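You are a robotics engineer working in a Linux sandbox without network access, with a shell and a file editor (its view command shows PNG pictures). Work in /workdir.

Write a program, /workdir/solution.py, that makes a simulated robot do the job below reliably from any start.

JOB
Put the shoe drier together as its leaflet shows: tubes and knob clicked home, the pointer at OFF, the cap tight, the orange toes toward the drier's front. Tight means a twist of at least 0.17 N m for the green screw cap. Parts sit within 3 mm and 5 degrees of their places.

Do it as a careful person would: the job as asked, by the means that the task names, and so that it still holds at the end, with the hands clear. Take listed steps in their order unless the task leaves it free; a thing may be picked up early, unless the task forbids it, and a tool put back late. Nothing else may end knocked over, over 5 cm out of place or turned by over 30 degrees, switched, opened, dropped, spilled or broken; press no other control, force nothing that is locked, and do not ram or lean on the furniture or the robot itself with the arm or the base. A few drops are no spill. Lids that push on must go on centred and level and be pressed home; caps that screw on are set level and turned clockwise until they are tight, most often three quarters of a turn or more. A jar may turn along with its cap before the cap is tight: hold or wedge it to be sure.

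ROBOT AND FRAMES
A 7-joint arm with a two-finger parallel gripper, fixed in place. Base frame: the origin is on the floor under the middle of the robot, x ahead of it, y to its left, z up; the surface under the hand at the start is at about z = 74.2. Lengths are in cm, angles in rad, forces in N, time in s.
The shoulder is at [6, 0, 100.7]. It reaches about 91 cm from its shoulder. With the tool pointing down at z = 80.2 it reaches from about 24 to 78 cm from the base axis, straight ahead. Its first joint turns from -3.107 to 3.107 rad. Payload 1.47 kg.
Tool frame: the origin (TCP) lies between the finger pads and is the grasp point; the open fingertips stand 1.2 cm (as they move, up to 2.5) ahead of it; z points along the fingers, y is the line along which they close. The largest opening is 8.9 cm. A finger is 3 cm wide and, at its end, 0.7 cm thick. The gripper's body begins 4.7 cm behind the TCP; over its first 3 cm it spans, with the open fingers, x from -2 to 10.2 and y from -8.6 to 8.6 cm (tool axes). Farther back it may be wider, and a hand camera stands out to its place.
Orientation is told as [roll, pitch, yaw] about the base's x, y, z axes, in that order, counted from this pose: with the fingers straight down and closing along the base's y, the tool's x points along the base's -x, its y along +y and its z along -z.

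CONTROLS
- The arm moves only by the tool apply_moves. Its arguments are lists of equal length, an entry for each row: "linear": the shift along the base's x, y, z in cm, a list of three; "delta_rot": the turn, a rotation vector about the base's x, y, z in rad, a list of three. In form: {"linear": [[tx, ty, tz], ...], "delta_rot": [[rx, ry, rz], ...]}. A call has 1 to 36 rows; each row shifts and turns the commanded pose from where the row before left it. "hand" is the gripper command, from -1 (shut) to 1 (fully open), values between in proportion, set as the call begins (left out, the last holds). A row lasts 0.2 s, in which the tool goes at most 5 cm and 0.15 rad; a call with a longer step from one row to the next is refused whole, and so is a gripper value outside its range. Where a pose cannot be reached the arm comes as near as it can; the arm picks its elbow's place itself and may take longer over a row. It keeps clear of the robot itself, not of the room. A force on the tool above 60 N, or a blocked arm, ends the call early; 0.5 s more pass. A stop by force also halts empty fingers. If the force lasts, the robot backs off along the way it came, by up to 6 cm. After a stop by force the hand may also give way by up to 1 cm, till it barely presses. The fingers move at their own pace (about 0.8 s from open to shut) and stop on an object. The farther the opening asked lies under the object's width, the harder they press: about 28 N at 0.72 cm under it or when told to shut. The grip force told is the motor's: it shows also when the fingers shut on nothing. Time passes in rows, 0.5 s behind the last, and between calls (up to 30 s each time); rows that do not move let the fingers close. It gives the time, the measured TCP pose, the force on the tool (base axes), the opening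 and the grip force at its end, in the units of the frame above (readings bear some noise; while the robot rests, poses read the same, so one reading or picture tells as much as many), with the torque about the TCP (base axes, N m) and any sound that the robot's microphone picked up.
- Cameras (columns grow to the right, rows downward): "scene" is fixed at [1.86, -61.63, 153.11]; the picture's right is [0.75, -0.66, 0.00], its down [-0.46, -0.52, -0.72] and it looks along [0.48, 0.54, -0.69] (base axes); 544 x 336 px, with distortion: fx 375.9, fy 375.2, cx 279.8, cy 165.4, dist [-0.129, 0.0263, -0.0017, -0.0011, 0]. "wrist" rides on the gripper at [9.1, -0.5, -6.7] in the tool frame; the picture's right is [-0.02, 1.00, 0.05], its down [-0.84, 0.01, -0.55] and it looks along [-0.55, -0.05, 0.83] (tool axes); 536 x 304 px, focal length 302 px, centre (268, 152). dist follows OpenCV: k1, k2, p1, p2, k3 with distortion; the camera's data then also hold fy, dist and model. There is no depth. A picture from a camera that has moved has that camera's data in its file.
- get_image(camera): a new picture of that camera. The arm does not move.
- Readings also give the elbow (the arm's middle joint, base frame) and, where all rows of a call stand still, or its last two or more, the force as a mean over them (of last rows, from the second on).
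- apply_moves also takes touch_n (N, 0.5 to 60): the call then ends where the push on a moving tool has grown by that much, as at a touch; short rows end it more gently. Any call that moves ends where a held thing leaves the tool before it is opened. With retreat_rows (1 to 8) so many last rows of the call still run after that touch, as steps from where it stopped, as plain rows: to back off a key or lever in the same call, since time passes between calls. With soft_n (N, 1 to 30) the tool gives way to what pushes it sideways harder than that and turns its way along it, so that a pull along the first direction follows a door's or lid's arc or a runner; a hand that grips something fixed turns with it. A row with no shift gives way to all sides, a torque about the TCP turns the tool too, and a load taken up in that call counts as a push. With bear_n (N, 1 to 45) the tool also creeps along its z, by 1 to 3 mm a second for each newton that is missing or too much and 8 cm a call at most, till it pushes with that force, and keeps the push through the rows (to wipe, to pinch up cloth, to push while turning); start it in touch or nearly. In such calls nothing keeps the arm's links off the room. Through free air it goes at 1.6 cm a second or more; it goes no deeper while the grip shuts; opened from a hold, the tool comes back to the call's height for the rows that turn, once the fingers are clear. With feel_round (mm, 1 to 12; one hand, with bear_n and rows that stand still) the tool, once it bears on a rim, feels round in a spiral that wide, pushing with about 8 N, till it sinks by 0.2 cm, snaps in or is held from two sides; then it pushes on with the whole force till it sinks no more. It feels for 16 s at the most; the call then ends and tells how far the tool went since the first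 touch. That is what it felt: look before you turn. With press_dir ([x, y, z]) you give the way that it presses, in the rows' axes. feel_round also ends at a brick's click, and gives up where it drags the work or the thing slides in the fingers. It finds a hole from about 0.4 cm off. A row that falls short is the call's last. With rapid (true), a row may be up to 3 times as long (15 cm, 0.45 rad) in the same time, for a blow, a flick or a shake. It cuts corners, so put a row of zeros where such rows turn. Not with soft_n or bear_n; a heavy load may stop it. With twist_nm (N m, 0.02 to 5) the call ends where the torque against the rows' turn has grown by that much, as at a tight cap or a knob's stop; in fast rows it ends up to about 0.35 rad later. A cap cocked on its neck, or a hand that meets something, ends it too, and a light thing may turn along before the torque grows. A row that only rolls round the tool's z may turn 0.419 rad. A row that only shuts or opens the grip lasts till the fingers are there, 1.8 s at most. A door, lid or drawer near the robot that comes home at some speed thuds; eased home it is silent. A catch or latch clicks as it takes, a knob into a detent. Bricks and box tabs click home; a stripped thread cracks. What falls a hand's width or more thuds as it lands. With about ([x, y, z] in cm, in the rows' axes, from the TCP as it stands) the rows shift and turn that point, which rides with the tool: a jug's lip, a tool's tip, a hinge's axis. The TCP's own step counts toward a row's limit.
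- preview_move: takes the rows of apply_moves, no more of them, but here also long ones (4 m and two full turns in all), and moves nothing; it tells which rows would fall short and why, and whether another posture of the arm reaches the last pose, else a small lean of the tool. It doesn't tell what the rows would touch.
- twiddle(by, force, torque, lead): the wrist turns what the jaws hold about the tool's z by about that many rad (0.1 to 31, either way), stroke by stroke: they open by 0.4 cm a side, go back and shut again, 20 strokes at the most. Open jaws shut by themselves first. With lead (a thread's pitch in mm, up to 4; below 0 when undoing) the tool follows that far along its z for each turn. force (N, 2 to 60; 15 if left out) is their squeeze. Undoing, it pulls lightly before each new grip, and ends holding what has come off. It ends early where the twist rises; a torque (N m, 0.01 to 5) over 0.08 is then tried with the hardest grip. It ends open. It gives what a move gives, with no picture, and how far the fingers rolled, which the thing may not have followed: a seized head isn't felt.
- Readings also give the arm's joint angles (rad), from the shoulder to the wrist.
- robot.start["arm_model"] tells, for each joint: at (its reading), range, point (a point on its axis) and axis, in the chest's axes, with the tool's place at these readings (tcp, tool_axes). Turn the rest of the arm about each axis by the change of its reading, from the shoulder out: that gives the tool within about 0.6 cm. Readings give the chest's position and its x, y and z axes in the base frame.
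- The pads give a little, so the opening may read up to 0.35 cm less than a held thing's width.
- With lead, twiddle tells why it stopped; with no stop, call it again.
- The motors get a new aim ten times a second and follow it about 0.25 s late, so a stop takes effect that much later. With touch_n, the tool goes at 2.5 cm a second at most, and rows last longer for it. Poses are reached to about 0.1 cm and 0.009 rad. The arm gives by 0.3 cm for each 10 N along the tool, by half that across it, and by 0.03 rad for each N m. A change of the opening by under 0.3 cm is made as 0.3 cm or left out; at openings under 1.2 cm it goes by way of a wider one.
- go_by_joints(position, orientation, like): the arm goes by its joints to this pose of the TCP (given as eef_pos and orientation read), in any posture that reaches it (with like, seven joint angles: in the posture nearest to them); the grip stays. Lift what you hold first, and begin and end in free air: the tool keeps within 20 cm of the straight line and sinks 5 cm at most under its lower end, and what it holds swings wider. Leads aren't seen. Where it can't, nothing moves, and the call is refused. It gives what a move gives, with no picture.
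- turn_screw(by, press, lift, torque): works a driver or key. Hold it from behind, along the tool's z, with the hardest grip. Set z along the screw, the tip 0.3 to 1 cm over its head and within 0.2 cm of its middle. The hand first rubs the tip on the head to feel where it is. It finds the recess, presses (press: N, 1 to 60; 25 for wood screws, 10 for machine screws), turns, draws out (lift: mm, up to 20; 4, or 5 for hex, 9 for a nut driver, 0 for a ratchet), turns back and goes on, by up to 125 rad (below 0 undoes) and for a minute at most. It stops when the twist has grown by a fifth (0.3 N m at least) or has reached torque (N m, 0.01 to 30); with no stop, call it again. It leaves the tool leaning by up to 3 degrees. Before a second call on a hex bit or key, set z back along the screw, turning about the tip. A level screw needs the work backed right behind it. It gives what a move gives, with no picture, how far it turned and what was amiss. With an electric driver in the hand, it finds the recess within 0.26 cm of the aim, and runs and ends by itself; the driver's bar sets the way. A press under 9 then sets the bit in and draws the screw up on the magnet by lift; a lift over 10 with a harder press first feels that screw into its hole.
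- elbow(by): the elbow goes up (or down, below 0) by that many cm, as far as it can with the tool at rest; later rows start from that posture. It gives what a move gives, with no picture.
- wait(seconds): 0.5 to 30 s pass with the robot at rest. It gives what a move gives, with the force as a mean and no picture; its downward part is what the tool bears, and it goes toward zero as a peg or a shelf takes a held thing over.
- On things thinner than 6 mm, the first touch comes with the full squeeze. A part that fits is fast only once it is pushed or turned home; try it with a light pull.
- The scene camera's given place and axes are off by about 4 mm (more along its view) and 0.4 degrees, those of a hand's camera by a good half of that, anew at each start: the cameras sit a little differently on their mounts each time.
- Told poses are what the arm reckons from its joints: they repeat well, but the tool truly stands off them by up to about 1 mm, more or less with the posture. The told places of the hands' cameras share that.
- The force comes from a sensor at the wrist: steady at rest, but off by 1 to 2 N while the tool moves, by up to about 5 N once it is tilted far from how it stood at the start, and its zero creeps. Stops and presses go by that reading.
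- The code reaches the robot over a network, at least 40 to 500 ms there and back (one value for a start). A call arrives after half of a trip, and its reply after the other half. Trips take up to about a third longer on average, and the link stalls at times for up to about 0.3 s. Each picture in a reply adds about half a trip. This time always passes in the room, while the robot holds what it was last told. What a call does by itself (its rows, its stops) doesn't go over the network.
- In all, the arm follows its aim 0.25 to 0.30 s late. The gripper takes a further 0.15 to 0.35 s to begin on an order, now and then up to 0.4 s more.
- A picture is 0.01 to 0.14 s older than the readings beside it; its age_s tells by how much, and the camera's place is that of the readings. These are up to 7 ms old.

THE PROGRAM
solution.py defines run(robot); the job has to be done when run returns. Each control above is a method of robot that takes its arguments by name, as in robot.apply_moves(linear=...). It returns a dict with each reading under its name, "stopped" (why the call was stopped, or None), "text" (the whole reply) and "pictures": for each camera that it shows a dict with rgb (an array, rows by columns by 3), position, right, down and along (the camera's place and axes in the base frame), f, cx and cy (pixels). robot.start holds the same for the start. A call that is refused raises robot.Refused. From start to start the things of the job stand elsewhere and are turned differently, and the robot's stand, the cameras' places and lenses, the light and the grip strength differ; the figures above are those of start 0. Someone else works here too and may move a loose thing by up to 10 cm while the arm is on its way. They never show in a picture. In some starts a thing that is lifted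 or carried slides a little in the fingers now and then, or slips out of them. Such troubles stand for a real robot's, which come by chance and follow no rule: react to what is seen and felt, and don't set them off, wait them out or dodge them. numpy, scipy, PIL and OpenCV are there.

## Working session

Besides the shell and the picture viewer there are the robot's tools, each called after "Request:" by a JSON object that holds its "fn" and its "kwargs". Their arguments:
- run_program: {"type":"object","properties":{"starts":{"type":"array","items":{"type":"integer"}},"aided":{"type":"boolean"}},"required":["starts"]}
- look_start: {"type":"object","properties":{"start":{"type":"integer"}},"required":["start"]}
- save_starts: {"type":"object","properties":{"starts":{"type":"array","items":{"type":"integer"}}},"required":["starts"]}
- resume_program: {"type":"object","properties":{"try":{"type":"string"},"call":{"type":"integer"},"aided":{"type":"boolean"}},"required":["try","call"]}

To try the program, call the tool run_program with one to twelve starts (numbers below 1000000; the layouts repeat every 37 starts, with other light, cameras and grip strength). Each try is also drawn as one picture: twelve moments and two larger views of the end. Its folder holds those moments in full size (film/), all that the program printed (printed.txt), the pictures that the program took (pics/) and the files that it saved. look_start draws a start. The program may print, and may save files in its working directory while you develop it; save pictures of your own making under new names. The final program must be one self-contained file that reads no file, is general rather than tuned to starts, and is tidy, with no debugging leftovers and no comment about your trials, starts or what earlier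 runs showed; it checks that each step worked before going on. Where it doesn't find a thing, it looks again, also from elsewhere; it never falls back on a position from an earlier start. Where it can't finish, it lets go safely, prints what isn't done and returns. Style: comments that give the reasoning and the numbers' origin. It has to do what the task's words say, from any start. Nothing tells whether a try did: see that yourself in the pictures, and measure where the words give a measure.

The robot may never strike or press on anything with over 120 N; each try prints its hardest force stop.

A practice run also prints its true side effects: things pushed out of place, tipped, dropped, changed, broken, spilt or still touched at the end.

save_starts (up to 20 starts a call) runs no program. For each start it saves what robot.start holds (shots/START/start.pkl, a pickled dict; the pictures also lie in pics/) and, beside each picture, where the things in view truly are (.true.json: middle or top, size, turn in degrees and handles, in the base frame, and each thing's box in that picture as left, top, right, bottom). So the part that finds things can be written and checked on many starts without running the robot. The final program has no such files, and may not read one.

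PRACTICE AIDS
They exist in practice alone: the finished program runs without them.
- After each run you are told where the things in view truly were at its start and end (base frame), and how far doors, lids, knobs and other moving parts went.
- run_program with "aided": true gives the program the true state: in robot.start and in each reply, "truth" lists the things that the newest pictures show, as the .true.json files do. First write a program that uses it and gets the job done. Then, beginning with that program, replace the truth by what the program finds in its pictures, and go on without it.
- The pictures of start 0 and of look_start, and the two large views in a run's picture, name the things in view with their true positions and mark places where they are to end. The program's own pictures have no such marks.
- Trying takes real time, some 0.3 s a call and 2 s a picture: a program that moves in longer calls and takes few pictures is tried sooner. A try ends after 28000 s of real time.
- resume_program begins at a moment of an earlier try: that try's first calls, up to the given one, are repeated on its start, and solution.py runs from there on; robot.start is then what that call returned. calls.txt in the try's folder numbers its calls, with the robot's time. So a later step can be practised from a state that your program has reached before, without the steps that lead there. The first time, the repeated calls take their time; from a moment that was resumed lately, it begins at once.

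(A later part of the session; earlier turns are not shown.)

```bash
cd /workdir && cat src/40_views.py src/50_finding.py
```

```text
# ---------------------------------------------------------------------------------------------
# Pictures, and fitting known shapes to their edges
# ---------------------------------------------------------------------------------------------

class Lens:
    """What is learnt about a camera at this start: the error of its told place, and its colour cast."""

    def __init__(self):
        self.error = np.zeros(6)  # shift and turn, in the camera's own axes
        self.gain = np.ones(3, np.float32)


def sample(image, pixels, mode=cv2.INTER_LINEAR):
    """The image's values at a two-dimensional array of pixel positions."""
    return cv2.remap(image, pixels.astype(np.float32), None, mode)


def ramp(x, zero, one):
    return np.clip((x - zero) / (one - zero), 0, 1)


def colour_maps(rgb):
    """How much (0 to 1) each pixel of a white-balanced picture looks like each material.

    The logarithms of red / green and blue / green hardly change with shade or exposure. Typical values:
    blue (-0.65, 0.5), green (-0.7, -0.4), orange (0.6, -0.7), cedar and cardboard (0.2, -0.25),
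    the mat (-0.22, -0.1), dark plastic (-0.03, 0.07).
    """
    soft = cv2.GaussianBlur(rgb, (0, 0), 0.7) + 8  # the offset calms the grain in black areas
    red, blue = np.log(soft[..., 0] / soft[..., 1]), np.log(soft[..., 2] / soft[..., 1])
    light = soft.mean(2) / soft.mean()
    warm, green = 0.6 * red - 0.8 * blue, -0.85 * red - 0.52 * blue
    grey = ramp(np.hypot(red + 0.02, blue - 0.07), 0.3, 0.2) * ramp(warm, 0.12, 0.04) * ramp(green, 0.15, 0.08)
    glare = ramp(soft.max(2), 175, 240)  # near white, the camera washes colours out
    faded, paled = 1 - 0.75 * glare, 1 - 0.5 * glare
    return {
        "blue": (ramp((0.6 * blue - 0.8 * red) / faded, 0.28, 0.48) * ramp(blue / faded, 0.1, 0.2)
                 * ramp(red / faded, -0.1, -0.2)),
        "green": ramp(green / paled, 0.36, 0.52) * ramp(blue / paled, -0.1, -0.2) * ramp(red / paled, -0.15, -0.3),
        "orange": ramp(warm / faded, 0.38, 0.58) * ramp(red / faded, 0.18, 0.3) * ramp(blue / faded, -0.2, -0.3),
        "wood": (ramp(warm, 0.06, 0.16) * ramp(warm, 0.8, 0.6) * ramp(red, 0.0, 0.08) * ramp(blue, 0.0, -0.06)
                 * ramp(blue + 1.3 * red, -0.38, -0.25)),
        "dark": np.maximum(grey * ramp(light, 1.15, 0.8), ramp(light, 0.3, 0.2)),
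        "grey": np.maximum(grey, ramp(light, 0.3, 0.2)),
        "mat": ramp(green, 0.06, 0.12) * ramp(green, 0.55, 0.45) * ramp(blue, 0.16, 0.08) * ramp(red, 0.0, -0.06),
        "pale": ramp(np.hypot(red, blue), 0.25, 0.18) * ramp(light, 0.45, 0.6),
    }


def camera_pose(picture):
    return Pose(np.array([picture["right"], picture["down"], picture["along"]]).T, picture["position"])


class View:
    """One picture, with the tool's pose and opening if it is the hand camera's."""

    def __init__(self, picture, lens, tool=None, opening=None):
        self.raw, self.lens, self.tool = picture["rgb"], lens, tool
        self.rgb = self.raw.astype(np.float32)
        self.grey = self.rgb.mean(2)
        self.faintest = 2 + 2.5 * np.median(norm(np.diff(self.rgb, axis=1)))  # a weaker edge may be mere grain
        self.told, self.f = camera_pose(picture), picture["f"]
        self.centre = np.array([picture["cx"], picture["cy"]]) - 0.5  # pixel centres are whole numbers
        self.distortion = picture.get("dist")
        self.colours = {}
        self.correct()
        self.clear = np.zeros(self.grey.shape, np.uint8)  # 1 where neither border nor finger is in the way
        self.clear[3:-3, 3:-3] = 1
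        if tool is not None:
            for box in finger_boxes(opening)[[0, 1, 2, 4, 5, 6]]:
                corners = box_corners(box[None] + [[-0.15], [0.15]])
                cv2.fillConvexPoly(self.clear, cv2.convexHull(self.project(tool(corners)).astype(np.int32)), 0)

    def correct(self):
        """Takes over what is now known about the lens."""
        self.camera = self.told @ Pose(rot(self.lens.error[3:]), self.lens.error[:3])
        self.colours = {}

    def project(self, points):
        local = self.camera.local(points)
        flat = local[..., :2] / np.maximum(local[..., 2:], 0.5)
        if self.distortion is not None:
            r2 = np.minimum((flat ** 2).sum(-1, keepdims=True), 1.5)
            flat = flat * (1 + self.distortion[0] * r2 + self.distortion[1] * r2 ** 2)
        return flat * self.f + self.centre

    def project_edges(self, pose, points, directions):
        """Pixels of edge points, and the unit normals that point out of the outline."""
        at = self.project(pose(points))
        tangent = unit(self.project(pose(points + 0.01 * directions)) - at)
        return at, np.c_[-tangent[:, 1], tangent[:, 0]]

    def on_level(self, pixels, z):
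        """Where the pixels' rays meet the height z."""
        rays = np.c_[(pixels - self.centre) / self.f, np.ones(len(pixels))] @ self.camera.R.T
        return self.camera.t + rays * ((z - self.camera.t[2]) / np.minimum(rays[:, 2], -1e-3))[:, None]

    def shows(self, pixels, mask=None):
        mask = self.clear if mask is None else mask
        column = np.clip(np.round(pixels[..., 0]), 0, mask.shape[1] - 1).astype(int)
        row = np.clip(np.round(pixels[..., 1]), 0, mask.shape[0] - 1).astype(int)
        return mask[row, column] > 0

    def without(self, solids):
        """The clear pixels that none of these (solid, pose) covers or borders on."""
        covered = np.zeros_like(self.clear)
        for solid, pose in solids:
            if self.camera.local(pose(solid.middle))[2] > 1:
                solid.paint(covered, self.project(pose(solid.vertices)))
        return self.clear & (1 - cv2.dilate(covered, np.ones((7, 7), np.uint8)))

    def colour(self, name):
        if not self.colours:
            self.colours = {name: image.astype(np.float32)
                            for name, image in colour_maps(self.rgb * self.lens.gain).items()}
        return self.colours[name]


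def find_edges(image, at, normals, reach, sign, least):
    """Searches along each normal for a step of at least `least` per pixel. `sign` tells whether a
    one-channel image rises or falls there. Gives the offsets (sub-pixel) and where one was found."""
    steps = np.arange(-reach - 1, reach + 1.01, 0.25)
    profile = sample(image, at[:, None] + steps[:, None] * normals[:, None], cv2.INTER_CUBIC)
    slope = profile[:, 4:] - profile[:, :-4]
    slope = norm(slope) if slope.ndim == 3 else slope * np.reshape(sign, (-1, 1))
    before, here, after, steps = slope[:, :-2], slope[:, 1:-1], slope[:, 2:], steps[3:-3]
    peak = (here >= before) & (here > after) & (here > least)
    best = np.arange(len(at)), np.argmax(peak * np.sqrt(np.abs(here)) * np.exp(-0.5 * (steps / reach) ** 2), 1)
    bend = np.minimum(before[best] - 2 * here[best] + after[best], -1e-6)
    return steps[best[1]] + 0.125 * np.clip((before[best] - after[best]) / bend, -1, 1), peak[best]


# One view's evidence: points of the model (its own frame), the pixels at which their edges were
# found, the edges' normals, and how many points were looked for.
Matches = namedtuple("Matches", "view points pixels normals sought")
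Fit = namedtuple("Fit", "pose growth support count spread")
EDGE_NOISE = 1.0  # px; more than one edge point's own noise, since neighbours err together
POSTURE_NOISE = np.array([0.03] * 3 + [0.0007] * 3)  # how the told pose's error differs between views


def match_edges(view, pose, points, directions, mask, image, reach, sign, least):
    at, normals = view.project_edges(pose, points, directions)
    seen = view.shows(at, mask)
    if not seen.any():
        return None
    points, at, normals = points[seen], at[seen], normals[seen]
    offset, found = find_edges(image, at, normals, reach, sign[seen] if np.ndim(sign) else sign, least)
    return Matches(view, points[found], (at + offset[:, None] * normals)[found], normals[found], len(at))


def fit_pose(start, views, match, reaches, freedom, frame=None, calibrate=False):
    """Moves a model until its edges lie on the pictures' edges (robust Gauss-Newton).

    match(view, pose, growth, reach) gives a view's Matches. `freedom` holds the expected errors of
    `start`: three shifts and three turns in the axes of `frame` (level, at the model's origin, if left
    out). With `calibrate`, the model's size and the error of the camera's mount are fitted as well.
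    """
    frame = frame or Pose(np.eye(3), start.t)
    lens = views[0].lens
    size = 13 if calibrate else 6
    prior = np.diag(1 / np.maximum(np.r_[freedom, 0.1, [0.2] * 3, [0.004] * 3][:size], 1e-5) ** 2)
    wobble = np.diag(1 / (POSTURE_NOISE * (1 if len(views) > 1 else 1e-3)) ** 2)
    x = np.r_[np.zeros(7), lens.error]

    def placed():
        return start.turned(frame.R @ x[3:6], frame.t).shifted(frame.R @ x[:3])

    for reach in reaches:
        grown = 1 + x[6]
        evidence = [m for m in (match(view, placed(), grown, reach) for view in views) if m]
        for _ in range(3):
            pose, hessian, gradient, close = placed(), prior.copy(), prior @ x[:size], 0
            for view, points, pixels, normals, _ in evidence:
                world = pose(points * (1 + x[6]) / grown)
                local = view.camera.local(world)
                miss = ((view.project(world) - pixels) * normals).sum(1)
                # How the miss changes as the point moves, in the camera's axes and in the room's.
                pull = view.f / local[:, 2:] * np.c_[normals, -(normals * local[:, :2]).sum(1) / local[:, 2]]
                push = pull @ view.camera.R.T
                by_camera = -np.c_[pull, np.cross(local, pull)]
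                by_model = np.c_[push @ frame.R, np.cross(world - frame(x[:3]), push) @ frame.R,
                                 (push * (world - pose.t)).sum(1), by_camera][:, :size]
                weight = 1 / (1 + (miss / (0.3 * reach)) ** 2)[:, None] / EDGE_NOISE ** 2
                # Each view's own small pose error is solved for and taken out (Schur complement).
                mixed = by_model.T @ (weight * by_camera)
                relief = mixed @ np.linalg.inv(by_camera.T @ (weight * by_camera) + wobble)
                hessian += by_model.T @ (weight * by_model) - relief @ mixed.T
                gradient += (weight * by_model).T @ miss - relief @ ((weight * by_camera).T @ miss)
                close += (np.abs(miss) < 1.2).sum()
            x[:size] -= np.linalg.solve(hessian, gradient)
            if calibrate:
                lens.error = x[7:].copy()
                for view in views:
                    view.correct()
    sought = sum(m.sought for m in evidence)
    return Fit(placed(), 1 + x[6], close / max(sought, 1), close, np.sqrt(np.diag(np.linalg.inv(hessian)))[:6])


class Grid:
    """A level raster over part of the room; rows run along y, columns along x."""

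    def __init__(self, low, high, cell):
        self.low, self.cell = np.asarray(low, float)[:2], cell
        self.x, self.y = np.meshgrid(np.arange(low[0], high[0], cell), np.arange(low[1], high[1], cell))

    def pixels(self, view, z):
        return view.project(np.dstack([self.x, self.y, np.full_like(self.x, z)]))

    def value(self, image, points):
        column, row = np.round((points[..., :2] - self.low) / self.cell).astype(int).T
        return image[np.clip(row, 0, image.shape[0] - 1), np.clip(column, 0, image.shape[1] - 1)]

    def point(self, row, column, z):
        return np.r_[self.low + self.cell * np.array([column, row]), z]


def spot_base(view, grid, z, scales, yaws):
    """Best match (score, pose, scale) of the base's top, white with dark holes, in one view."""
    pixels = grid.pixels(view, z)
    whiteness = cv2.GaussianBlur(view.rgb.min(2), (0, 0), 0.8)
    plan = np.where(view.shows(pixels), sample(whiteness, pixels), whiteness.mean()).astype(np.float32)
    # A faint pattern keeps the normalised match from blowing up where the picture is blank.
    plan += 12 * (np.indices(plan.shape).sum(0) % 2).astype(np.float32)
    half = int(16.5 / grid.cell)
    best = (-1.0, None, None)
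    for scale, yaw in itertools.product(scales, yaws):
        def patch(*outlines):
            image = np.zeros((2 * half + 1,) * 2, np.float32)
            for outline in outlines:
                corners = outline * scale @ rot_z(yaw)[:2, :2].T / grid.cell + half
                cv2.fillConvexPoly(image, np.round(corners * 16).astype(np.int32), 1, cv2.LINE_8, 4)
            return image

        def mean(weights, image=plan):
            return cv2.filter2D(image, -1, weights / weights.sum(), borderType=cv2.BORDER_REPLICATE)

        holes = [patch(rounded_rectangle(1.3, 0.9, 0.3) + c) for c in FRONT_SOCKETS + BACK_SOCKETS]
        marks = patch(*[rounded_rectangle(2.2, 1.8, 0.3) + c for c in FRONT_SOCKETS + BACK_SOCKETS],
                      rounded_rectangle(1.1, 2.8, 0.1) + SLOT, rounded_rectangle(2.4, 2.4, 2.4) + NECK,
                      rounded_rectangle(1.8, 1.8, 1.8) + SHAFT)
        face = patch(rounded_rectangle(11.2, 6.2, 1.5)) * (1 - marks)
        around = patch(rounded_rectangle(13.6, 8.6, 3)) - patch(rounded_rectangle(12.4, 7.4, 2))
        white = mean(face)
        uneven = np.sqrt(np.maximum(mean(face, plan ** 2) - white ** 2, 0))
        score = (white - 0.65 * mean(sum(holes)) - 0.35 * mean(around) - uneven) / (white + 20)
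        row, column = np.unravel_index(score.argmax(), score.shape)
        if score[row, column] > best[0]:
            best = (score[row, column], Pose(rot_z(yaw), grid.point(row, column, z)), scale)
    return best


def part_matcher(kind, covers=(), count=120):
    """Matches a part's silhouette: by its colour from afar, then by any sharp edge."""
    masks = {}

    def match(view, pose, _, reach):
        if view not in masks:
            distance = norm(pose(kind.middle) - view.camera.t)
            masks[view] = view.without([(solid, at) for solid, at in covers
                                        if norm(at(solid.middle) - view.camera.t) < distance])
        points, directions = kind.outline(view, pose, count)
        if reach > 2:
            return match_edges(view, pose, points, directions, masks[view], view.colour(kind.colour), reach, -1, 0.1)
        return match_edges(view, pose, points, directions, masks[view], view.rgb, reach, 1, view.faintest)

    return match


def base_matcher(scale, fitted=(), covers=()):
    """Matches the rims on the base's top, its outline and the `fitted` (kind, pose in the base's frame),
    leaving out what `covers` (solid, pose) hide."""
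    body, known = Solid(BASE_SECTIONS, scale, 6), {}

    def match(view, pose, growth, reach):
        if view not in known:
            placed = [(kind, pose @ at) for kind, at in fitted]
            known[view] = (view.without([*covers, *placed]),
                           [part_matcher(part[0], [*covers, *(other for other in placed if other is not part)], 50)
                            for part in placed])
        mask, matchers = known[view]
        points, directions, signs = BASE_RIMS
        border, along = body.outline(view, pose, 200)
        found = [match_edges(view, pose, points * scale * growth, directions, mask, view.grey, reach, signs, 5),
                 match_edges(view, pose, border * growth, along, mask, view.rgb, reach, 1, view.faintest)]
        for (_, at), matcher in zip(fitted, matchers):
            matches = matcher(view, pose @ at, 1, reach)
            found.append(matches and matches._replace(points=at(matches.points)))
        if not any(found):
            return None
        _, points, pixels, normals, sought = zip(*filter(None, found))
        return Matches(view, np.concatenate(points), np.concatenate(pixels), np.concatenate(normals), sum(sought))

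    return match


# ---------------------------------------------------------------------------------------------
# Finding the parts, and what else stands on the table
# ---------------------------------------------------------------------------------------------

Sighting = namedtuple("Sighting", "score kind pose")
CONFIRMED = 0.6  # share of a large model's edges that show; over 0.75 at the right pose, under 0.45 elsewhere
TALLEST = 30.0   # cm; the leaflet stands 27 high and a detergent bottle 28


def balance(views, base, scale):
    """Takes the blank strip along the middle of the base's top as white."""
    strip = base(scale * np.array([(x, y, 0) for x in range(-10, 11) for y in (0.3, 1.2)]))
    whites = [np.median(sample(view.rgb, view.project(strip)[None])[0], axis=0)
              for view in views if view.shows(view.project(strip)).mean() > 0.8]
    views[0].lens.gain = np.median([white.mean() / white for white in whites], axis=0).astype(np.float32)
    for view in views:
        view.correct()


def stencil(kind, pose, view):
    """The silhouette and a 4 px band round it, as two small masks, with the place of their corner."""
    pixels = view.project(pose(kind.vertices)).clip(-200, 800)
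    corner = np.floor(pixels.min(0)) - 6
    inside = np.zeros((np.ptp(pixels, axis=0)[::-1] + 14).astype(int), np.uint8)
    kind.paint(inside, pixels - corner)
    band = cv2.dilate(inside, cv2.getStructuringElement(cv2.MORPH_ELLIPSE, (9, 9))) - inside
    return inside.astype(np.float32), band.astype(np.float32), corner


def colour_match(kind, pose, views, shifts=np.zeros((1, 3))):
    """For each shift of the pose: how much more of the part's colour lies inside its silhouette than
    round it, as a mean over the views."""
    total, weight = np.zeros(len(shifts)), np.full(len(shifts), 1e-6)
    middle = pose(kind.middle)
    for view in views:
        inside, band, corner = stencil(kind, pose, view)
        moves = view.project(middle + shifts) - view.project(middle)
        low = np.floor(moves.min(0))
        size = (inside.shape[::-1] + moves.max(0) - low + 2).astype(int)
        crop = np.c_[np.eye(2), -(corner + low)]
        clear = cv2.warpAffine(view.clear, crop, tuple(size)).astype(np.float32)
        colour = cv2.warpAffine(view.colour(kind.colour), crop, tuple(size)) * clear
        (filled, seen), (spilt, seen_round) = (
            [sample(cv2.matchTemplate(image, mask / mask.sum(), cv2.TM_CCORR), (moves - low)[None])[0]
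             for image in (colour, clear)] for mask in (inside, band))
        total += seen ** 2 * (filled / np.maximum(seen, 0.05) - spilt / np.maximum(seen_round, 0.05))
        weight += seen ** 2
    return total / np.maximum(weight, 0.6 * min(2, len(views)))


def best_views(views, point, most=5):
    """The views that show a point and its surroundings, the most direct ones first."""
    around = point + 1.5 * np.array([(1, 0, 0), (-1, 0, 0), (0, 1, 0), (0, -1, 0), (0, 0, 1)])
    showing = [view for view in views if view.shows(view.project(around)).sum() >= 4]
    return sorted(showing, key=lambda view: norm(view.camera.local(point)[:2] * [1, 1.5]))[:most]


def settle(kind, pose, views, freedom, covers=(), reaches=(6, 4, 3, 2, 1.5)):
    """Fits a part to the views; the score (0 to 1) counts its colour and its edges alike."""
    frame = Pose(np.eye(3), pose(kind.middle))
    fit = fit_pose(pose, views, part_matcher(kind, covers), reaches, freedom, frame)
    return Sighting((colour_match(kind, fit.pose, views)[0] + fit.support) / 2, kind, fit.pose)


def colour_plan(views, colour, grid, z):
    """The mean of a colour over the views, at the height z, and the number of views that show each cell."""
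    total, count = np.zeros(grid.x.shape, np.float32), np.zeros(grid.x.shape, np.float32)
    for view in views:
        pixels = grid.pixels(view, z)
        seen = view.shows(pixels)
        total += seen * sample(view.colour(colour), pixels)
        count += seen
    return total / np.maximum(count, min(2, len(views))), count


def colour_spots(views, colour, grid, levels, most):
    """Places where the views agree on a part-sized patch of a colour, the clearest first."""
    spots = []
    for z in levels:
        plan = colour_plan(views, colour, grid, z)[0] ** 2
        patch = cv2.GaussianBlur(plan, (0, 0), 0.7 / grid.cell) - cv2.GaussianBlur(plan, (0, 0), 2.5 / grid.cell)
        peaks = (patch == ndimage.maximum_filter(patch, int(4 / grid.cell))) & (patch > 0.1)
        spots += [(patch[row, column], grid.point(row, column, z)) for row, column in np.argwhere(peaks)]
    chosen = []
    for _, spot in sorted(spots, key=lambda s: -s[0]):
        if len(chosen) < most and all(norm((spot - other)[:2]) > 2 for other in chosen):
            chosen.append(spot)
    return chosen


def examine(kind, spot, views, floor, state, covers):
    """The best Sighting of a part in this state, on this floor near a spot."""
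    views = best_views(views, spot)
    if len(views) < 2:  # a single view cannot tell a part from its picture on the leaflet
        return Sighting(0.0, kind, None)
    spread = 2.0 if state == UPRIGHT else max(2.0, 0.4 * kind.height)
    steps = np.linspace(-spread, spread, 2 * int(spread / 0.3) + 1)
    shifts = np.array(list(itertools.product(steps, steps, [0])))
    guesses = []
    for attitude in kind.attitudes(state):
        on_end = abs(attitude.R[2, 2]) > 0.99
        turn = 1 if on_end and kind.round else 180 if on_end and kind.two_way else 360
        tries = []
        for yaw in np.radians(np.arange(0, turn, 20 if on_end else 10)):
            pose = Pose(rot_z(yaw), np.r_[spot[:2], floor]) @ attitude
            scores = colour_match(kind, pose, views, shifts)
            tries.append((scores.max(), pose.shifted(shifts[scores.argmax()])))
        tries.sort(key=lambda t: -t[0])
        # The best yaw, and the best one well apart from it: the ends of a part are easily confused.
        guesses += tries[:1] + [t for t in tries if norm(rot_vector(t[1].R @ tries[0][1].R.T)) > 1][:1]
    best = max(score for score, _ in guesses)
    freedom = (1, 1, 0.05, 0, 0, 0.3) if state == UPRIGHT else (1, 1, 0.5, 0.15, 0.15, 0.3)
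    fits = [settle(kind, pose, views, freedom, covers) for score, pose in guesses if score > max(0.25, best - 0.12)]
    score, _, pose = max(fits, key=lambda s: s.score, default=Sighting(0.0, kind, None))
    return Sighting(score - 0.03 * state, kind, pose)  # a freer search always scores a little higher


def pointer_turn(knob, pose, views):
    """By how much the knob is turned from this pose, going by the white line on its top; None if none shows."""
    top = knob.sections[-1, 1]
    x, y = np.meshgrid(*[np.linspace(-top, top, 81)] * 2)
    face = pose(np.dstack([x, y, np.full_like(x, knob.height)]))
    views = [view for view in views if view.shows(view.project(face)).mean() > 0.6]
    if not views:
        return None
    light = np.mean([sample(view.grey, view.project(face), cv2.INTER_CUBIC) for view in views], axis=0)
    light = (light - np.median(light[np.hypot(x, y) < 0.8 * top])) * (np.hypot(x, y) < 0.85 * top)
    peak = np.unravel_index(np.argmax(light * (np.hypot(x, y) < 0.65 * top)), light.shape)
    if light[peak] < 20:
        return None
    labels = ndimage.label(light > 0.5 * light[peak])[0]
    line = np.c_[x[labels == labels[peak]], y[labels == labels[peak]]]
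    # The line's own direction does not depend on where exactly the knob's middle is taken to be.
    along = np.linalg.svd(line - line.mean(0), full_matrices=False)[2][0]
    along *= np.sign(along @ line.mean(0))
    return math.atan2(-along[0], along[1])


def with_pointer(kind, pose, views):
    """The pose, turned so that a knob's pointer lies where it is seen."""
    turn = pointer_turn(kind, pose, views) if kind.name == "knob" else None
    return Pose(pose.R @ rot_z(turn or 0.0), pose.t)


def top_marks(kind, pose, views):
    """+1 if this end shows the knob's line or the cap's ring of twelve dots, -1 if not, 0 if no view faces it."""
    top = pose(kind.height * UP)
    views = [v for v in best_views(views, top) if unit(v.camera.t - top) @ pose.R[:, 2] > 0.3]
    if not views:
        return 0
    if kind.name == "knob":
        return -1 if pointer_turn(kind, pose, views) is None else 1
    angles = np.radians(np.arange(0, 360, 4))
    ring = top + 0.505 * kind.sections[0, 1] * np.c_[np.cos(angles), np.sin(angles)] @ pose.R[:, :2].T
    lights = [sample(view.grey, view.project(ring)[None], cv2.INTER_CUBIC)[0] for view in views]
    return 1 if max(abs(light @ np.exp(12j * angles)) / light.sum() for light in lights) > 0.04 else -1


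def right_way_round(kind, pose, views):
    """A round part's outline is the same from both ends, so its top is told by its marks."""
    if kind.round:
        ends = [pose, pose.turned(math.pi * pose.R[:, 0], pose(kind.height / 2 * UP))]
        pose = max(ends, key=lambda end: end.tilt < 2.5 if kind.name == "cedar" else top_marks(kind, end, views))
    return with_pointer(kind, pose, views)


def disc(radius_cells):
    return cv2.getStructuringElement(cv2.MORPH_ELLIPSE, (2 * round(radius_cells) + 1,) * 2)


def cardboard_plan(views, grid, z):
    """The cells that lie on a wide sheet of cardboard: the packing inserts, with what stands in them."""
    plan = (colour_plan(views, "wood", grid, z)[0] > 0.55).astype(np.uint8)
    plan = cv2.morphologyEx(plan, cv2.MORPH_OPEN, disc(0.5 / grid.cell))
    _, labels, stats, _ = cv2.connectedComponentsWithStats(plan, connectivity=4)
    sheets = np.zeros_like(plan)
    for label in np.flatnonzero(stats[1:, cv2.CC_STAT_AREA] * grid.cell ** 2 > 100) + 1:
        sheet = cv2.morphologyEx((labels == label).astype(np.uint8), cv2.MORPH_CLOSE, disc(6 / grid.cell))
        sheets |= cv2.morphologyEx(sheet, cv2.MORPH_OPEN, disc(3 / grid.cell))
    return sheets


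def find_leaflet(views, grid, table):
    """The leaflet's pose, or None. Its foot is first looked for as a pale notch of its width in the mat."""
    plan = colour_plan(views, "pale", grid, table)[0] - colour_plan(views, "mat", grid, table)[0]
    cells = np.dstack(np.meshgrid(*[np.arange(-28, 28.1, grid.cell)] * 2))
    guesses = []
    for yaw in np.radians(range(-180, 1, 3)):  # it faces the robot
        across, behind = (cells @ rot_z(yaw)[:2, :2]).transpose(2, 0, 1)
        beyond = np.maximum(np.abs(across) - LEAFLET.sections[0, 1], -behind)
        inside, around = (behind < 8) & (beyond < 0), (behind < 8) & (beyond >= 0) & (beyond < 3)
        score = cv2.filter2D(plan, -1, inside / inside.sum() - around / around.sum())
        for row, column in np.argwhere((score == ndimage.maximum_filter(score, 21)) & (score > 0.6)):
            guesses.append((score[row, column], Pose(rot_z(yaw), grid.point(row, column, table))))
    tried = []
    for _, guess in sorted(guesses, key=lambda g: -g[0]):
        if len(tried) < 8 and all(norm(guess.t - other.t) > 4 for other in tried):
            tried.append(guess)
            fit = fit_pose(guess, views, part_matcher(LEAFLET), (14, 10, 6, 4, 2, 1.5), (3, 3, 0, 0, 0, 0.05))
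            if fit.support > CONFIRMED and fit.count > 100:
                return fit.pose
    return None


def strangeness(view):
    """For each pixel: -1 on wide blank ground, about 0 on what merely has the ground's colours, else +1."""
    grey = cv2.GaussianBlur(view.grey, (0, 0), 1.2)
    blank = cv2.morphologyEx(grey, cv2.MORPH_GRADIENT, disc(2)) < 0.1 * grey + 3
    coloured, pale = np.maximum(view.colour("mat"), view.colour("wood")) > 0.5, view.colour("pale") > 0.5
    # The stone top is as pale as the leaflet, but its blank patches are wider than any on the leaflet.
    ground = (cv2.dilate(cv2.erode(np.uint8(blank & coloured), disc(8)), disc(11)) & coloured
              | cv2.dilate(cv2.erode(np.uint8(blank & pale), disc(24)), disc(30)) & pale)
    return np.select([ground > 0, coloured | pale & blank], [-1, -0.15], 1).astype(np.float32)


def skyline(views, grid, table, known):
    """For each cell, up to what height over the table something unknown may stand there.

    A view that sees the ground through a place votes for its being free, one that sees something
    strange votes against, and one that sees a known thing all but abstains. Things stand on the table,
    so the votes are added up from there, and the column ends where their sum is greatest.
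    """
    mat = cv2.erode(np.uint8(colour_plan(views, "mat", grid, table)[0] > 0.6), disc(2))
    if mat.any():
        cv2.fillConvexPoly(mat, cv2.convexHull(cv2.findNonZero(mat)), 1)
    # Between the robot and the mat's edge the views show only the floor and the robot's own stand.
    worktop = (mat > 0) | (np.hypot(grid.x - SHOULDER[0], grid.y) > 38)
    heights = np.arange(0, TALLEST, 2.0)
    votes, seen = (np.zeros((len(heights), *grid.x.shape), np.float32) for _ in range(2))
    for view in views:
        ground = view.on_level(np.argwhere(view.grey >= 0)[:, ::-1], table)
        telling = view.without(known) & grid.value(worktop, ground).reshape(view.grey.shape)
        vote = np.where(telling, strangeness(view), np.float32(-0.15)) * view.clear
        for level, height in enumerate(heights):
            pixels = grid.pixels(view, table + height)
            votes[level] += sample(vote, pixels)
            seen[level] += view.shows(pixels)
    total = ndimage.uniform_filter(votes + 0.02 * (seen == 0), (1, 3, 3)).cumsum(0)  # unseen counts as taken
    taken = (total.max(0) > 0.2) & worktop
    return ndimage.grey_opening(np.where(taken, heights[total.argmax(0)] + 1, 0), size=(3, 3))
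```

```bash
cd /workdir && cat src/70_bench.py src/60_arm.py; cat dev_lay.py dev.py
```

```text
# ---------------------------------------------------------------------------------------------
# What is known about the table, and moving about over it
# ---------------------------------------------------------------------------------------------

Part = namedtuple("Part", "kind pose")
FINE, COARSE = Grid((-30, -100), (105, 100), 0.5), Grid((-30, -100), (105, 100), 1.0)
SURE, LIKELY, POSSIBLE = 0.73, 0.62, 0.45  # scores: true parts reach 0.65 to 0.95, look-alikes up to 0.65
ROOMY = 2.0                # cm; more clearance than this is not asked for
CLUTTER_BERTH = 1.5        # cm; the skyline can be this much too slim
LINK_RADIUS = 6.0


class Bench:
    """The base, the parts and the things in the way."""

    def __init__(self, base, scale):
        self.base, self.scale = base, scale
        self.table = base.t[2] - BASE_HEIGHT * scale
        self.insert_top = self.table + INSERT_TOP * scale
        self.body = Solid(BASE_SECTIONS, scale)
        self.kinds = {name: Kind(name, scale) for name in SECTIONS}
        # What shows of a part on an insert: knob and cap lie on its top, the others stand in pockets.
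        self.packed = {name: Kind(name, scale, 0 if name in ("knob", "cap") else INSERT_TOP - POCKET_FLOOR)
                       for name in SECTIONS}
        # What shows of a part that is sunk into the base.
        self.seated = {step.name: Kind(step.name, scale, step.mouth - step.stop if step.stop < 0 else 0)
                       for step in STEPS}
        self.loose = []      # Parts
        self.unsure = set()  # those that need a close look before they are taken
        self.mistaken = []   # what a close look showed not to be a part
        self.fitted = {}     # step: the height of its part, from the moment it is set in
        self.inserts = self.mat = np.zeros(FINE.x.shape, np.uint8)
        self.leaflet, self.clutter = None, np.zeros((0, 3))

    def seat(self, step, height):
        """The pose, in the base's frame, of the step's part with its foot at this height."""
        return Pose(np.eye(3), self.scale * np.r_[step.place, height])

    def fitted_part(self, step):
        return Part(self.kinds[step.name], self.base @ self.seat(step, self.fitted[step]))

    def parts(self, but=None):
        """All the parts but a loose one or a step's."""
        return ([part for part in self.loose if part is not but]
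                + [self.fitted_part(step) for step in self.fitted if step is not but])

    def floor(self, point):
        """The height of what lies under a point."""
        if (np.abs(self.base.local(point)[:2]) < np.array(BASE_HALF) * self.scale).all():
            return self.base.t[2]
        return self.insert_top if FINE.value(self.inserts, point) else self.table

    def floor_under(self, part):
        """The height of the table, insert or base that a part is on, going by its own height."""
        low = part.pose(part.kind.vertices)[:, 2].min()
        return self.table if low < self.table + 0.5 else self.insert_top if low < self.table + 4 else self.base.t[2]

    def fit_base(self, guess, views, covers=(), reaches=(6, 4, 2, 1.5)):
        """The Fit of the base with all that is on it. The cedar block is no help: the cap comes over it."""
        fitted = [(self.seated[step.name], self.seat(step, height)) for step, height in self.fitted.items()]
        hiding = [*self.loose, *covers, *((kind, guess @ at) for kind, at in fitted if kind.name == "cedar")]
        matcher = base_matcher(self.scale, [part for part in fitted if part[0].name != "cedar"], hiding)
        return fit_pose(guess, views, matcher, reaches, (0.5, 0.5, 0, 0, 0, 0.05))

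    def refit_base(self, views, covers=()):
        """Brings the base's pose up to date, and tells whether it was found near the old one."""
        for reaches in ((6, 4, 2, 1.5), (24, 16, 12, 8, 6, 4, 2, 1.5)):
            fit = self.fit_base(self.base, views, covers, reaches)
            note("base", fit.support, fit.count, (fit.pose.t - self.base.t)[:2], fit.pose.yaw - self.base.yaw)
            if fit.support > CONFIRMED and fit.count > 50:
                self.base = fit.pose
                return True
        return False

    def refit_loose(self, part, view):
        """A loose part's pose from a close look, or None if it is no longer there."""
        kind, known = part
        upright = known.tilt < 0.3
        shown = Kind(kind.name, self.scale, max(0.0, self.floor_under(part) - known.t[2]) / self.scale * upright)
        freedom = (0.3, 0.3, 0, 0, 0, 0 if kind.round and upright else 0.05)
        score, _, pose = settle(shown, known, [view], freedom, self.parts(but=part), (8, 5, 3, 2, 1.5))
        note("refit", kind.name, score, pose.t - known.t)
        return with_pointer(kind, pose, [view]) if score > 0.5 and norm(pose.t - known.t) < 0.7 else None

    def sight(self, name, spot, views, states):
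        """The best Sighting of this kind of part near a spot, on any of the floors about it."""
        kind, found = self.kinds[name], []
        floors = {self.floor(spot + (x, y, 0)) for x, y in itertools.product((-3.5, 0, 3.5), repeat=2)}
        for floor, state in itertools.product(floors, states):
            covers = self.parts() + ([(self.body, self.base)] if floor < self.base.t[2] and state != PROPPED else [])
            shown = self.packed[name] if floor == self.insert_top and state == UPRIGHT else kind
            found.append(examine(shown, spot, views, floor, state, covers))
        score, _, pose = max(found, key=lambda s: s.score)
        if score <= 0 or self.occupied(kind, pose):
            return Sighting(0.0, kind, None)
        score -= 0.08 * sum(other.kind is kind and overlap(kind, pose, *other) for other in self.mistaken)
        return Sighting(score, kind, right_way_round(kind, pose, views))

    def occupied(self, kind, pose):
        """Whether the base or a known part is in this place already."""
        return any(overlap(kind, pose, *other) for other in [*self.parts(), (self.body, self.base)])

    def looks_seated(self, step, views):
        """Whether the views show the step's part where it is taken to be.

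        From above, an empty seat has much the same outline as its part, so a nozzle is told by its colour.
        """
        shown, pose = self.seated[step.name], self.fitted_part(step).pose
        views = best_views(views, pose(shown.middle)) or views
        if "nozzle" in step.name:
            note("in seat", colour_match(shown, pose, views)[0])
            return colour_match(shown, pose, views)[0] > 0.45
        fit = fit_pose(pose, views, part_matcher(shown, self.parts(but=step)), (4, 2, 1.5), (0.05, 0.05, 0.2, 0, 0, 0))
        note("in seat", fit.support, fit.pose.t - pose.t)
        return fit.support > 0.5

    def search(self, name, count, views, upset, grid=FINE):
        """Adds up to `count` parts of a kind to the loose ones, and gives their scores.

        Fallen ones are allowed for if the kind is `upset`, or too few are plainly upright.
        """
        found, best = [], []
        for states in ([] if upset else [[UPRIGHT]]) + [[UPRIGHT, LYING], [PROPPED]]:
            heights = self.table + self.scale * np.array([2.8, 5.6] if states == [UPRIGHT] else [1.0, 2.8, 5.6, 7.2])
            for spot in colour_spots(views, COLOUR[name], grid, heights, 32):
                if sum(s.score > SURE for s in best) == count and states != [UPRIGHT]:
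                    break
                if self.leaflet and distance_to(spot, LEAFLET, self.leaflet) < -0.5:
                    continue  # the leaflet pictures every part
                places = [(self.body, self.base), *(s[1:] for s in best if s.score < SURE)]
                if PROPPED in states and all(distance_to(spot, *place) > 5 for place in places):
                    continue
                found, best = found + [self.sight(name, spot, views, states)], []
                for sighting in sorted(found, key=lambda s: -s.score):
                    if (sighting.score > POSSIBLE and len(best) < count
                            and not any(overlap(*sighting[1:], *other[1:]) for other in best)):
                        best.append(sighting)
        self.loose += [Part(kind, pose) for _, kind, pose in best]
        self.unsure |= {Part(kind, pose) for score, kind, pose in best if score < SURE or pose.tilt > 0.01}
        return [s.score for s in best]

    def find_parts(self, views, steps, upset):
        """Finds the parts for these steps, and tells whether all are likely to have been found."""
        self.inserts = cardboard_plan(views, FINE, self.insert_top)
        self.leaflet = find_leaflet(views, COARSE, self.table)
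        self.loose, names, scores = [], [step.name for step in steps], []
        # The tallest first: a piece of a large part can pass for a small one.
        for name in sorted(set(names), key=lambda name: -self.kinds[name].height):
            scores += self.search(name, names.count(name), views, name in upset)
        note("scores", np.array(scores))
        return sum(score > LIKELY for score in scores) == len(steps)

    def map_clutter(self, views):
        known = self.parts() + [(self.body, self.base)] + ([(LEAFLET, self.leaflet)] if self.leaflet else [])
        tops = skyline(views, COARSE, self.table, known)
        tops[np.hypot(COARSE.x - SHOULDER[0], COARSE.y) > 102] = 0  # beyond the hand's farthest corner
        for x, y, _ in (pose(kind.middle) for kind, pose in self.loose):
            tops[np.hypot(COARSE.x - x, COARSE.y - y) < 3] = 0  # where a part stands, nothing else does
        heights = np.arange(1, TALLEST, 2.0)
        solid = heights[:, None, None] <= tops
        shell = solid & ~ndimage.binary_erosion(solid, border_value=1) & (np.indices(solid.shape).sum(0) % 2 == 0)
        level, row, column = np.nonzero(shell)
        self.clutter = np.c_[COARSE.x[row, column], COARSE.y[row, column], self.table + heights[level]]
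        self.mat = np.uint8(colour_plan(views, "mat", FINE, self.table)[0] > 0.5)

    def obstacles(self, but=None):
        top = self.scale * np.array([(x, y, 0) for x in range(-11, 12) for y in range(-6, 7)])
        cells = self.inserts[::3, ::3] > 0
        inserts = np.c_[FINE.x[::3, ::3][cells], FINE.y[::3, ::3][cells], np.full(cells.sum(), self.insert_top)]
        known = [self.base(np.r_[top, self.body.skin[::2]]), inserts]
        known += [self.leaflet(LEAFLET.skin[::5] - (0, 0.5, 0))] if self.leaflet else []  # it tips easily
        return Obstacles(np.concatenate(known + [pose(kind.skin) for kind, pose in self.parts(but)]), self.clutter)

    def free_spots(self, near, obstacles):
        """A few (cost, place) on the mat with room all round them, well within reach."""
        cells = cv2.erode(self.mat, disc(2.5 / FINE.cell))[::3, ::3] > 0
        spots = np.c_[FINE.x[::3, ::3][cells], FINE.y[::3, ::3][cells], np.full(cells.sum(), self.table)]
        room = cKDTree(obstacles.points[:, :2]).query(spots[:, :2])[0]
        stretch = np.maximum(0, np.abs(norm(spots[:, :2] - SHOULDER[:2]) - 47) - 12)
        costs = 0.5 * np.maximum(0, 9 - room) + 0.3 * stretch + 0.02 * norm(spots - near)
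        chosen = []
        for i in np.argsort(costs):
            if len(chosen) < 6 and room[i] > 3.5 and all(norm(spots[i] - spot) > 7 for _, spot in chosen):
                chosen.append((costs[i], spots[i]))
        return chosen


def distance_to(point, solid, pose):
    return box_distance(pose.local([point]), solid.box)[0]


def overlap(kind, pose, other, other_pose):
    core = pose(kind.middle + 0.5 * (kind.skin - kind.middle))
    return (box_distance(other_pose.local(core), other.box) < 0).mean() > 0.15


class Obstacles:
    """Points on everything that the arm must not touch."""

    def __init__(self, known, clutter):
        self.points = np.r_[known, clutter]
        self.berth = np.r_[np.zeros(len(known)), np.full(len(clutter), CLUTTER_BERTH)]

    def clearance(self, joints, opening, held=None):
        """The least gap (ROOMY at most) to the hand, the forearm and a Part held in the tool's frame."""
        tool, elbow, wrist = forward(joints)
        gaps = [ROOMY]
        bodies = [(tool, np.r_[finger_boxes(opening), BODY_BOXES])]
        for pose, boxes in bodies + ([(tool @ held.pose, held.kind.box)] if held else []):
            local, pad = pose.local(self.points), ROOMY + CLUTTER_BERTH
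            near = ((local > boxes[:, 0].min(0) - pad) & (local < boxes[:, 1].max(0) + pad)).all(1)
            gaps.append((box_distance(local[near], boxes) - self.berth[near]).min(initial=ROOMY))
        high = self.points[:, 2] > min(elbow[2], wrist[2]) - LINK_RADIUS - ROOMY - CLUTTER_BERTH
        to_forearm = segment_distance(self.points[high], elbow, wrist) - LINK_RADIUS - self.berth[high]
        return min(*gaps, to_forearm.min(initial=ROOMY))

    def corridor(self, poses, opening):
        """For a straight run through these poses: a cost, and the joints at the first; None if it is barred."""
        options = []
        for swing in SWINGS:
            postures = list(itertools.takewhile(lambda q: q is not None, (posture(pose, swing) for pose in poses)))
            if len(postures) == len(poses) and np.ptp(postures, axis=0).max() < 1:
                gap = min(self.clearance(joints, opening) for joints in postures)
                if gap > 0.1:
                    options.append((2 * abs(swing) + 2 * max(0.0, 1.2 - gap), postures[0]))
                break
        return options[0] if options else None

    def route(self, start, goal, opening, held):
        """The lowest clear way between two (pose, joints): straight on, or up, across and down."""
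        ends = [(pose.t, self.clearance(joints, opening, held)) for pose, joints in (start, goal)]
        level = max(start[0].t[2], goal[0].t[2])
        best = (-math.inf, None)
        for z in [0.0, *np.arange(level, 128, 4)]:
            hoisted = [within_reach(pose.raised(z - pose.t[2])) for pose, _ in (start, goal) if pose.t[2] < z - 1]
            if None in hoisted:
                continue
            stops, spare = [start, *hoisted, goal], 0.0
            for (_, a), (_, b) in zip(stops, stops[1:]):
                # Roughly every 2 cm of the hand's way: lever arms of the joints, in cm.
                count = 3 + int(np.abs(b - a) @ [60, 50, 50, 40, 25, 25, 12] / 2.5)
                for joints in np.linspace(a, b, count)[1:]:
                    if spare > best[0]:
                        place = forward(joints)[0].t
                        wanted = min(ROOMY, *(gap + 0.2 * norm((place - end)[:2]) for end, gap in ends)) - 0.2
                        spare = min(spare, self.clearance(joints, opening, held) - wanted)
            if spare > best[0]:
                best = (spare, stops[1:])
            if spare >= 0:
                break
        if best[0] < -ROOMY - 0.5:
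            raise Trouble("there is no clear way for the hand")
        return best[1]


# ---------------------------------------------------------------------------------------------
# Driving the arm
# ---------------------------------------------------------------------------------------------

GIVE_ALONG, GIVE_ACROSS = 0.03, 0.015  # cm for each N on the tool


class Arm:
    """The robot's controls in terms of poses. `aim` is the commanded pose, `tool` the measured one."""

    def __init__(self, robot):
        self.robot, self.lens, self.sounds, self.zero = robot, Lens(), [], np.zeros(4)
        self.take(robot.start)
        self.aim = self.tool
        picture = robot.get_image(camera="wrist")["pictures"]["wrist"]
        self.eye = View(picture, self.lens, self.tool, self.opening)  # kept for the camera's geometry
        self.mount = self.tool.inverse() @ self.eye.told

    def take(self, reading):
        self.tool, self.joints = tool_pose(reading), np.array(reading["joint angles"])
        self.opening, self.stopped = reading["gripper_width"], reading.get("stopped")
        self.load = np.r_[reading.get("mean force", reading["wrist_force"]), reading["torque"][2]]
        for heard in re.findall(r"^heard: (.*)", reading.get("text", ""), re.MULTILINE):
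            self.sounds += re.findall(r"\w+", heard)
        if self.stopped and "left the tool" in self.stopped:
            self.aim = self.tool
            raise Trouble("the part slipped out of the fingers")

    def tare(self):
        """The sensor's zero creeps, so it is taken anew whenever the hand rests in free air."""
        self.zero = self.load

    @property
    def force(self):
        return (self.load - self.zero)[:3]

    @property
    def twist(self):
        """The torque against a clockwise turn about the vertical."""
        return (self.load - self.zero)[3]

    def look(self):
        picture = self.robot.get_image(camera="wrist")["pictures"]["wrist"]
        self.tool = camera_pose(picture) @ self.mount.inverse()  # the arm may have settled since the last reading
        return View(picture, self.lens, self.tool, self.opening)

    def would_see(self, tool, point):
        pixel = self.eye.project(self.eye.tool(tool.local(point)))
        return (pixel > 25).all() and (pixel < np.array(self.eye.grey.shape[::-1]) - 25).all()

    def move(self, goal, step=3.0, turn=0.14, pivot=None, still=0, **options):
        """Goes straight to the goal, turning about `pivot`. Gives the reason if it was stopped."""
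        start = self.aim
        pivot = start.t if pivot is None else pivot
        rotation = rot_vector(goal.R @ start.R.T)
        shift = goal.t - start.turned(rotation, pivot).t
        count = math.ceil(max(1, norm(shift) / step, norm(rotation) / turn))
        poses = [start.turned(rotation * part, pivot).shifted(shift * part) for part in np.linspace(0, 1, count + 1)]
        rest = [[0.0, 0.0, 0.0]] * still
        for first in range(0, count, 36 - still):
            leg = poses[first:first + 37 - still]
            self.take(self.robot.apply_moves(linear=np.diff([pose.t for pose in leg], axis=0).tolist() + rest,
                                             delta_rot=[(rotation / count).tolist()] * (len(leg) - 1) + rest,
                                             **options))
            self.aim = leg[-1]
            if self.stopped:
                # After a touch the robot's aim stays on the line of the move; otherwise it is the measured pose.
                part = (self.tool.t - start.t) @ unit(shift) / max(norm(shift), 1e-9)
                on_line = start.turned(rotation * part, pivot).shifted(shift * part)
                self.aim = on_line if "on the row's line" in self.stopped else self.tool
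                break
        return self.stopped

    def glide(self, goal, **options):
        """A straight move that is to meet nothing."""
        if self.move(goal, **options):
            raise Trouble(self.stopped)

    def touch(self, goal, force, step):
        """Goes toward the goal until something pushes back with this force, and tells whether it did."""
        stopped = self.move(goal, step=step, touch_n=force)
        if stopped and "as was asked" not in stopped:
            raise Trouble(stopped)
        return bool(stopped)

    def trimmed(self, goal):
        """The aim that brings the measured pose to the goal, if the arm stays off its aim as it is now."""
        return goal @ self.tool.inverse() @ self.aim

    def lean(self, force, pliant=False):
        """One small step toward pushing down with this force, giving way to whatever pushes sideways and,
        if `pliant`, to a twist."""
        down = np.clip(GIVE_ALONG * (force - self.force[2]), -0.25, 0.25)
        aim = self.aim.turned(pliant * np.clip(0.15 * self.twist, -0.015, 0.015) * UP, self.aim.t)
        self.glide(aim.shifted(np.r_[0.8 * GIVE_ACROSS * self.force[:2], -down]), still=2)

    def swing(self, goal, joints):
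        """Goes by the joints, which keeps the elbow high; straight if the robot finds no such way."""
        orientation = Rotation.from_matrix(goal.R @ TOOL_DOWN).as_euler("xyz")
        try:
            self.take(self.robot.go_by_joints(position=goal.t.tolist(), orientation=orientation.tolist(),
                                              like=joints.tolist()))
        except self.robot.Refused:
            for between in np.linspace(self.joints, joints, 2 + int(np.abs(joints - self.joints).max() / 0.6))[1:-1]:
                self.glide(forward(between)[0])
            self.glide(goal)
        self.aim = self.tool if self.stopped else goal
        if self.stopped:
            raise Trouble(self.stopped)

    def open(self, width):
        self.move(self.aim, still=1, hand=float(np.clip(2 * width / FULL_OPENING - 1, -1, 1)))

    def shut(self):
        self.open(0.0)



# ======== practice set-up: gently lay some parts on their sides / heads before the job begins ========
_stock = Job.take_stock
def _setup(self, views):
    _stock(self, views)
    if _ST.get('laid'): return
    _ST['laid'] = 1; b = self.bench
    rng = np.random.default_rng(int(abs(self.arm.robot.start['eef_pos'][1] * 100)))
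    names = [['cedar', 'knob', 'short tube', 'orange nozzle'], ['filter', 'cap', 'long tube', 'blue nozzle']]
    for name in [names[rng.integers(2)][i] for i in range(4)]:
        k = b.kinds[name]; A = [x for x in k.attitudes(LYING) if abs(x.R[2, 2]) < .9 and min(abs(x.R[2, :2])) < .3]
        if name == 'orange nozzle': A[0] = k.resting(rot([-1.65, 0, 0]))
        seq = [A[0] if rng.random() < .7 else A[rng.integers(len(A))]] + ([k.resting(rot_y(math.pi))] if name in ('knob', 'cap') and rng.random() < .6 else [])
        part = [p for p in b.loose if p.kind is k][0]
        try:
            for at in seq:
                if part in b.unsure: self.hand.inspect(part); part = b.loose[-1]
                ob = b.obstacles(but=part)
                free = [(c + rng.random() * 2, Pose(rot_z(azimuth(s) + y), s)) for c, s in b.free_spots(part.pose.t, ob) for y in np.radians(range(0, 360, 45))]
                rests = [k.resting(at.R @ rot_z(t)) for t in k.twins][:1 if at.tilt > 3 else 99]
                plan = self.plan(part, lambda g: [(c, pl @ r, 2.0) for r in rests if shortfall(k, r, g) is not None for c, pl in free])
                note('SETUP', name, -at.R[2], plan and plan.goal.t)
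                if not plan: break
                self.take(plan, True); self.hand.put_down(plan.goal); part = b.loose[-1]
        except Trouble as e:
            note('SETUPFAIL', e); self.free_hand()
        self.upset.add(name)
    self.free_hand(); note('SETUPDONE')
    _stock(self, survey(self.arm, azimuth(b.base.t), RINGS) + self.check_nozzles())
Job.take_stock = _setup
_press = Hand.press
def _p(self, step):
    _press(self, step)
    if step.name == 'knob':
        self.straddle(step, 0.5); self.grip(); self.arm.glide(self.arm.aim.turned(0.15 * UP * (1 if self.arm.tool.t[1] > 10 else -1), self.arm.aim.t), turn=0.05); self.let_go(); note('KNOBTURNED')
Hand.press = _p


# ======== dev hooks ========
import pickle as _pk, traceback as _tb, time as _tm
np.set_printoptions(precision=3, suppress=True, linewidth=220)
_LOG = []; _TXT = []; _ST = {}
_SKIP = ('time','eef_pos','orientation','wrist_force','torque','gripper_width','grasp_force','joint angles','elbow','chest position','chest axes',"joints allow a turn about the tool's z of",'mean force','stopped','stops so far')
def note(*w):
    _TXT.append('# ' + ' '.join('%.3f' % x if isinstance(x, (float, np.floating)) else str(x) for x in w))
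class _Spy:
    def __init__(s, r): s._r = r; s.start = r.start; s.Refused = r.Refused; s.last = r.start; s.n = 0
    def __getattr__(s, name):
        def call(**kw):
            try: r = getattr(s._r, name)(**kw)
            except s._r.Refused as e:
                _TXT.append('# REFUSED %s %s %s' % (name, e, kw if name != 'apply_moves' else '')); raise
            s.n += 1
            if name == 'get_image':
                j = _ST.get('job'); b = j and j.bench
                p = dict(r['pictures'][kw['camera']]); p['rgb'] = cv2.imencode('.png', p['rgb'])[1]
                _LOG.append(dict(n=s.n, pic=p, reading={k: v for k, v in s.last.items() if k not in ('pictures', 'truth')}, truth=r.get('truth'),
                                 held=j and j.hand and j.hand.held and (j.hand.held.kind.name, j.hand.held.pose.R, j.hand.held.pose.t), base=b and (b.base.R, b.base.t, b.scale),
                                 parts=b and [(k.name, q.R, q.t) for k, q in b.parts()], lens=j and (j.arm.lens.error.copy(), j.arm.lens.gain.copy())))
                _TXT.append('  %d look[%d]' % (s.n, len(_LOG) - 1))
            elif 'eef_pos' in r:
                s.last = r
                ex = [l for l in r['text'].split('\n') if l.split(':')[0] not in _SKIP and not l.startswith('stopped')]
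                _TXT.append('  %d %s %s t=%s p=%s o=%s F=%s mF=%s T=%s w=%s j7=%s ez=%s %s %s' % (s.n, name[:5], {k: v for k, v in kw.items() if np.ndim(v) == 0}, r['time'], r['eef_pos'], r['orientation'], r['wrist_force'], r.get('mean force'), r['torque'], r['gripper_width'], r['joint angles'][6], r['elbow'][2], (r['stopped'] or '')[:110], ex or ''))
            return r
        return call
_run = run; _init = Job.__init__
def _i(self, robot):
    _init(self, robot); _ST['job'] = self
Job.__init__ = _i
def run(robot):
    t0 = _tm.process_time()
    try: _run(_Spy(robot))
    except Exception: print(_tb.format_exc()[-700:]); _TXT.append(_tb.format_exc())
    note('cpu', _tm.process_time() - t0)
    open('trace.txt', 'w').write('\n'.join(_TXT) + '\n'); _pk.dump(_LOG, open('log.pkl', 'wb'))
```

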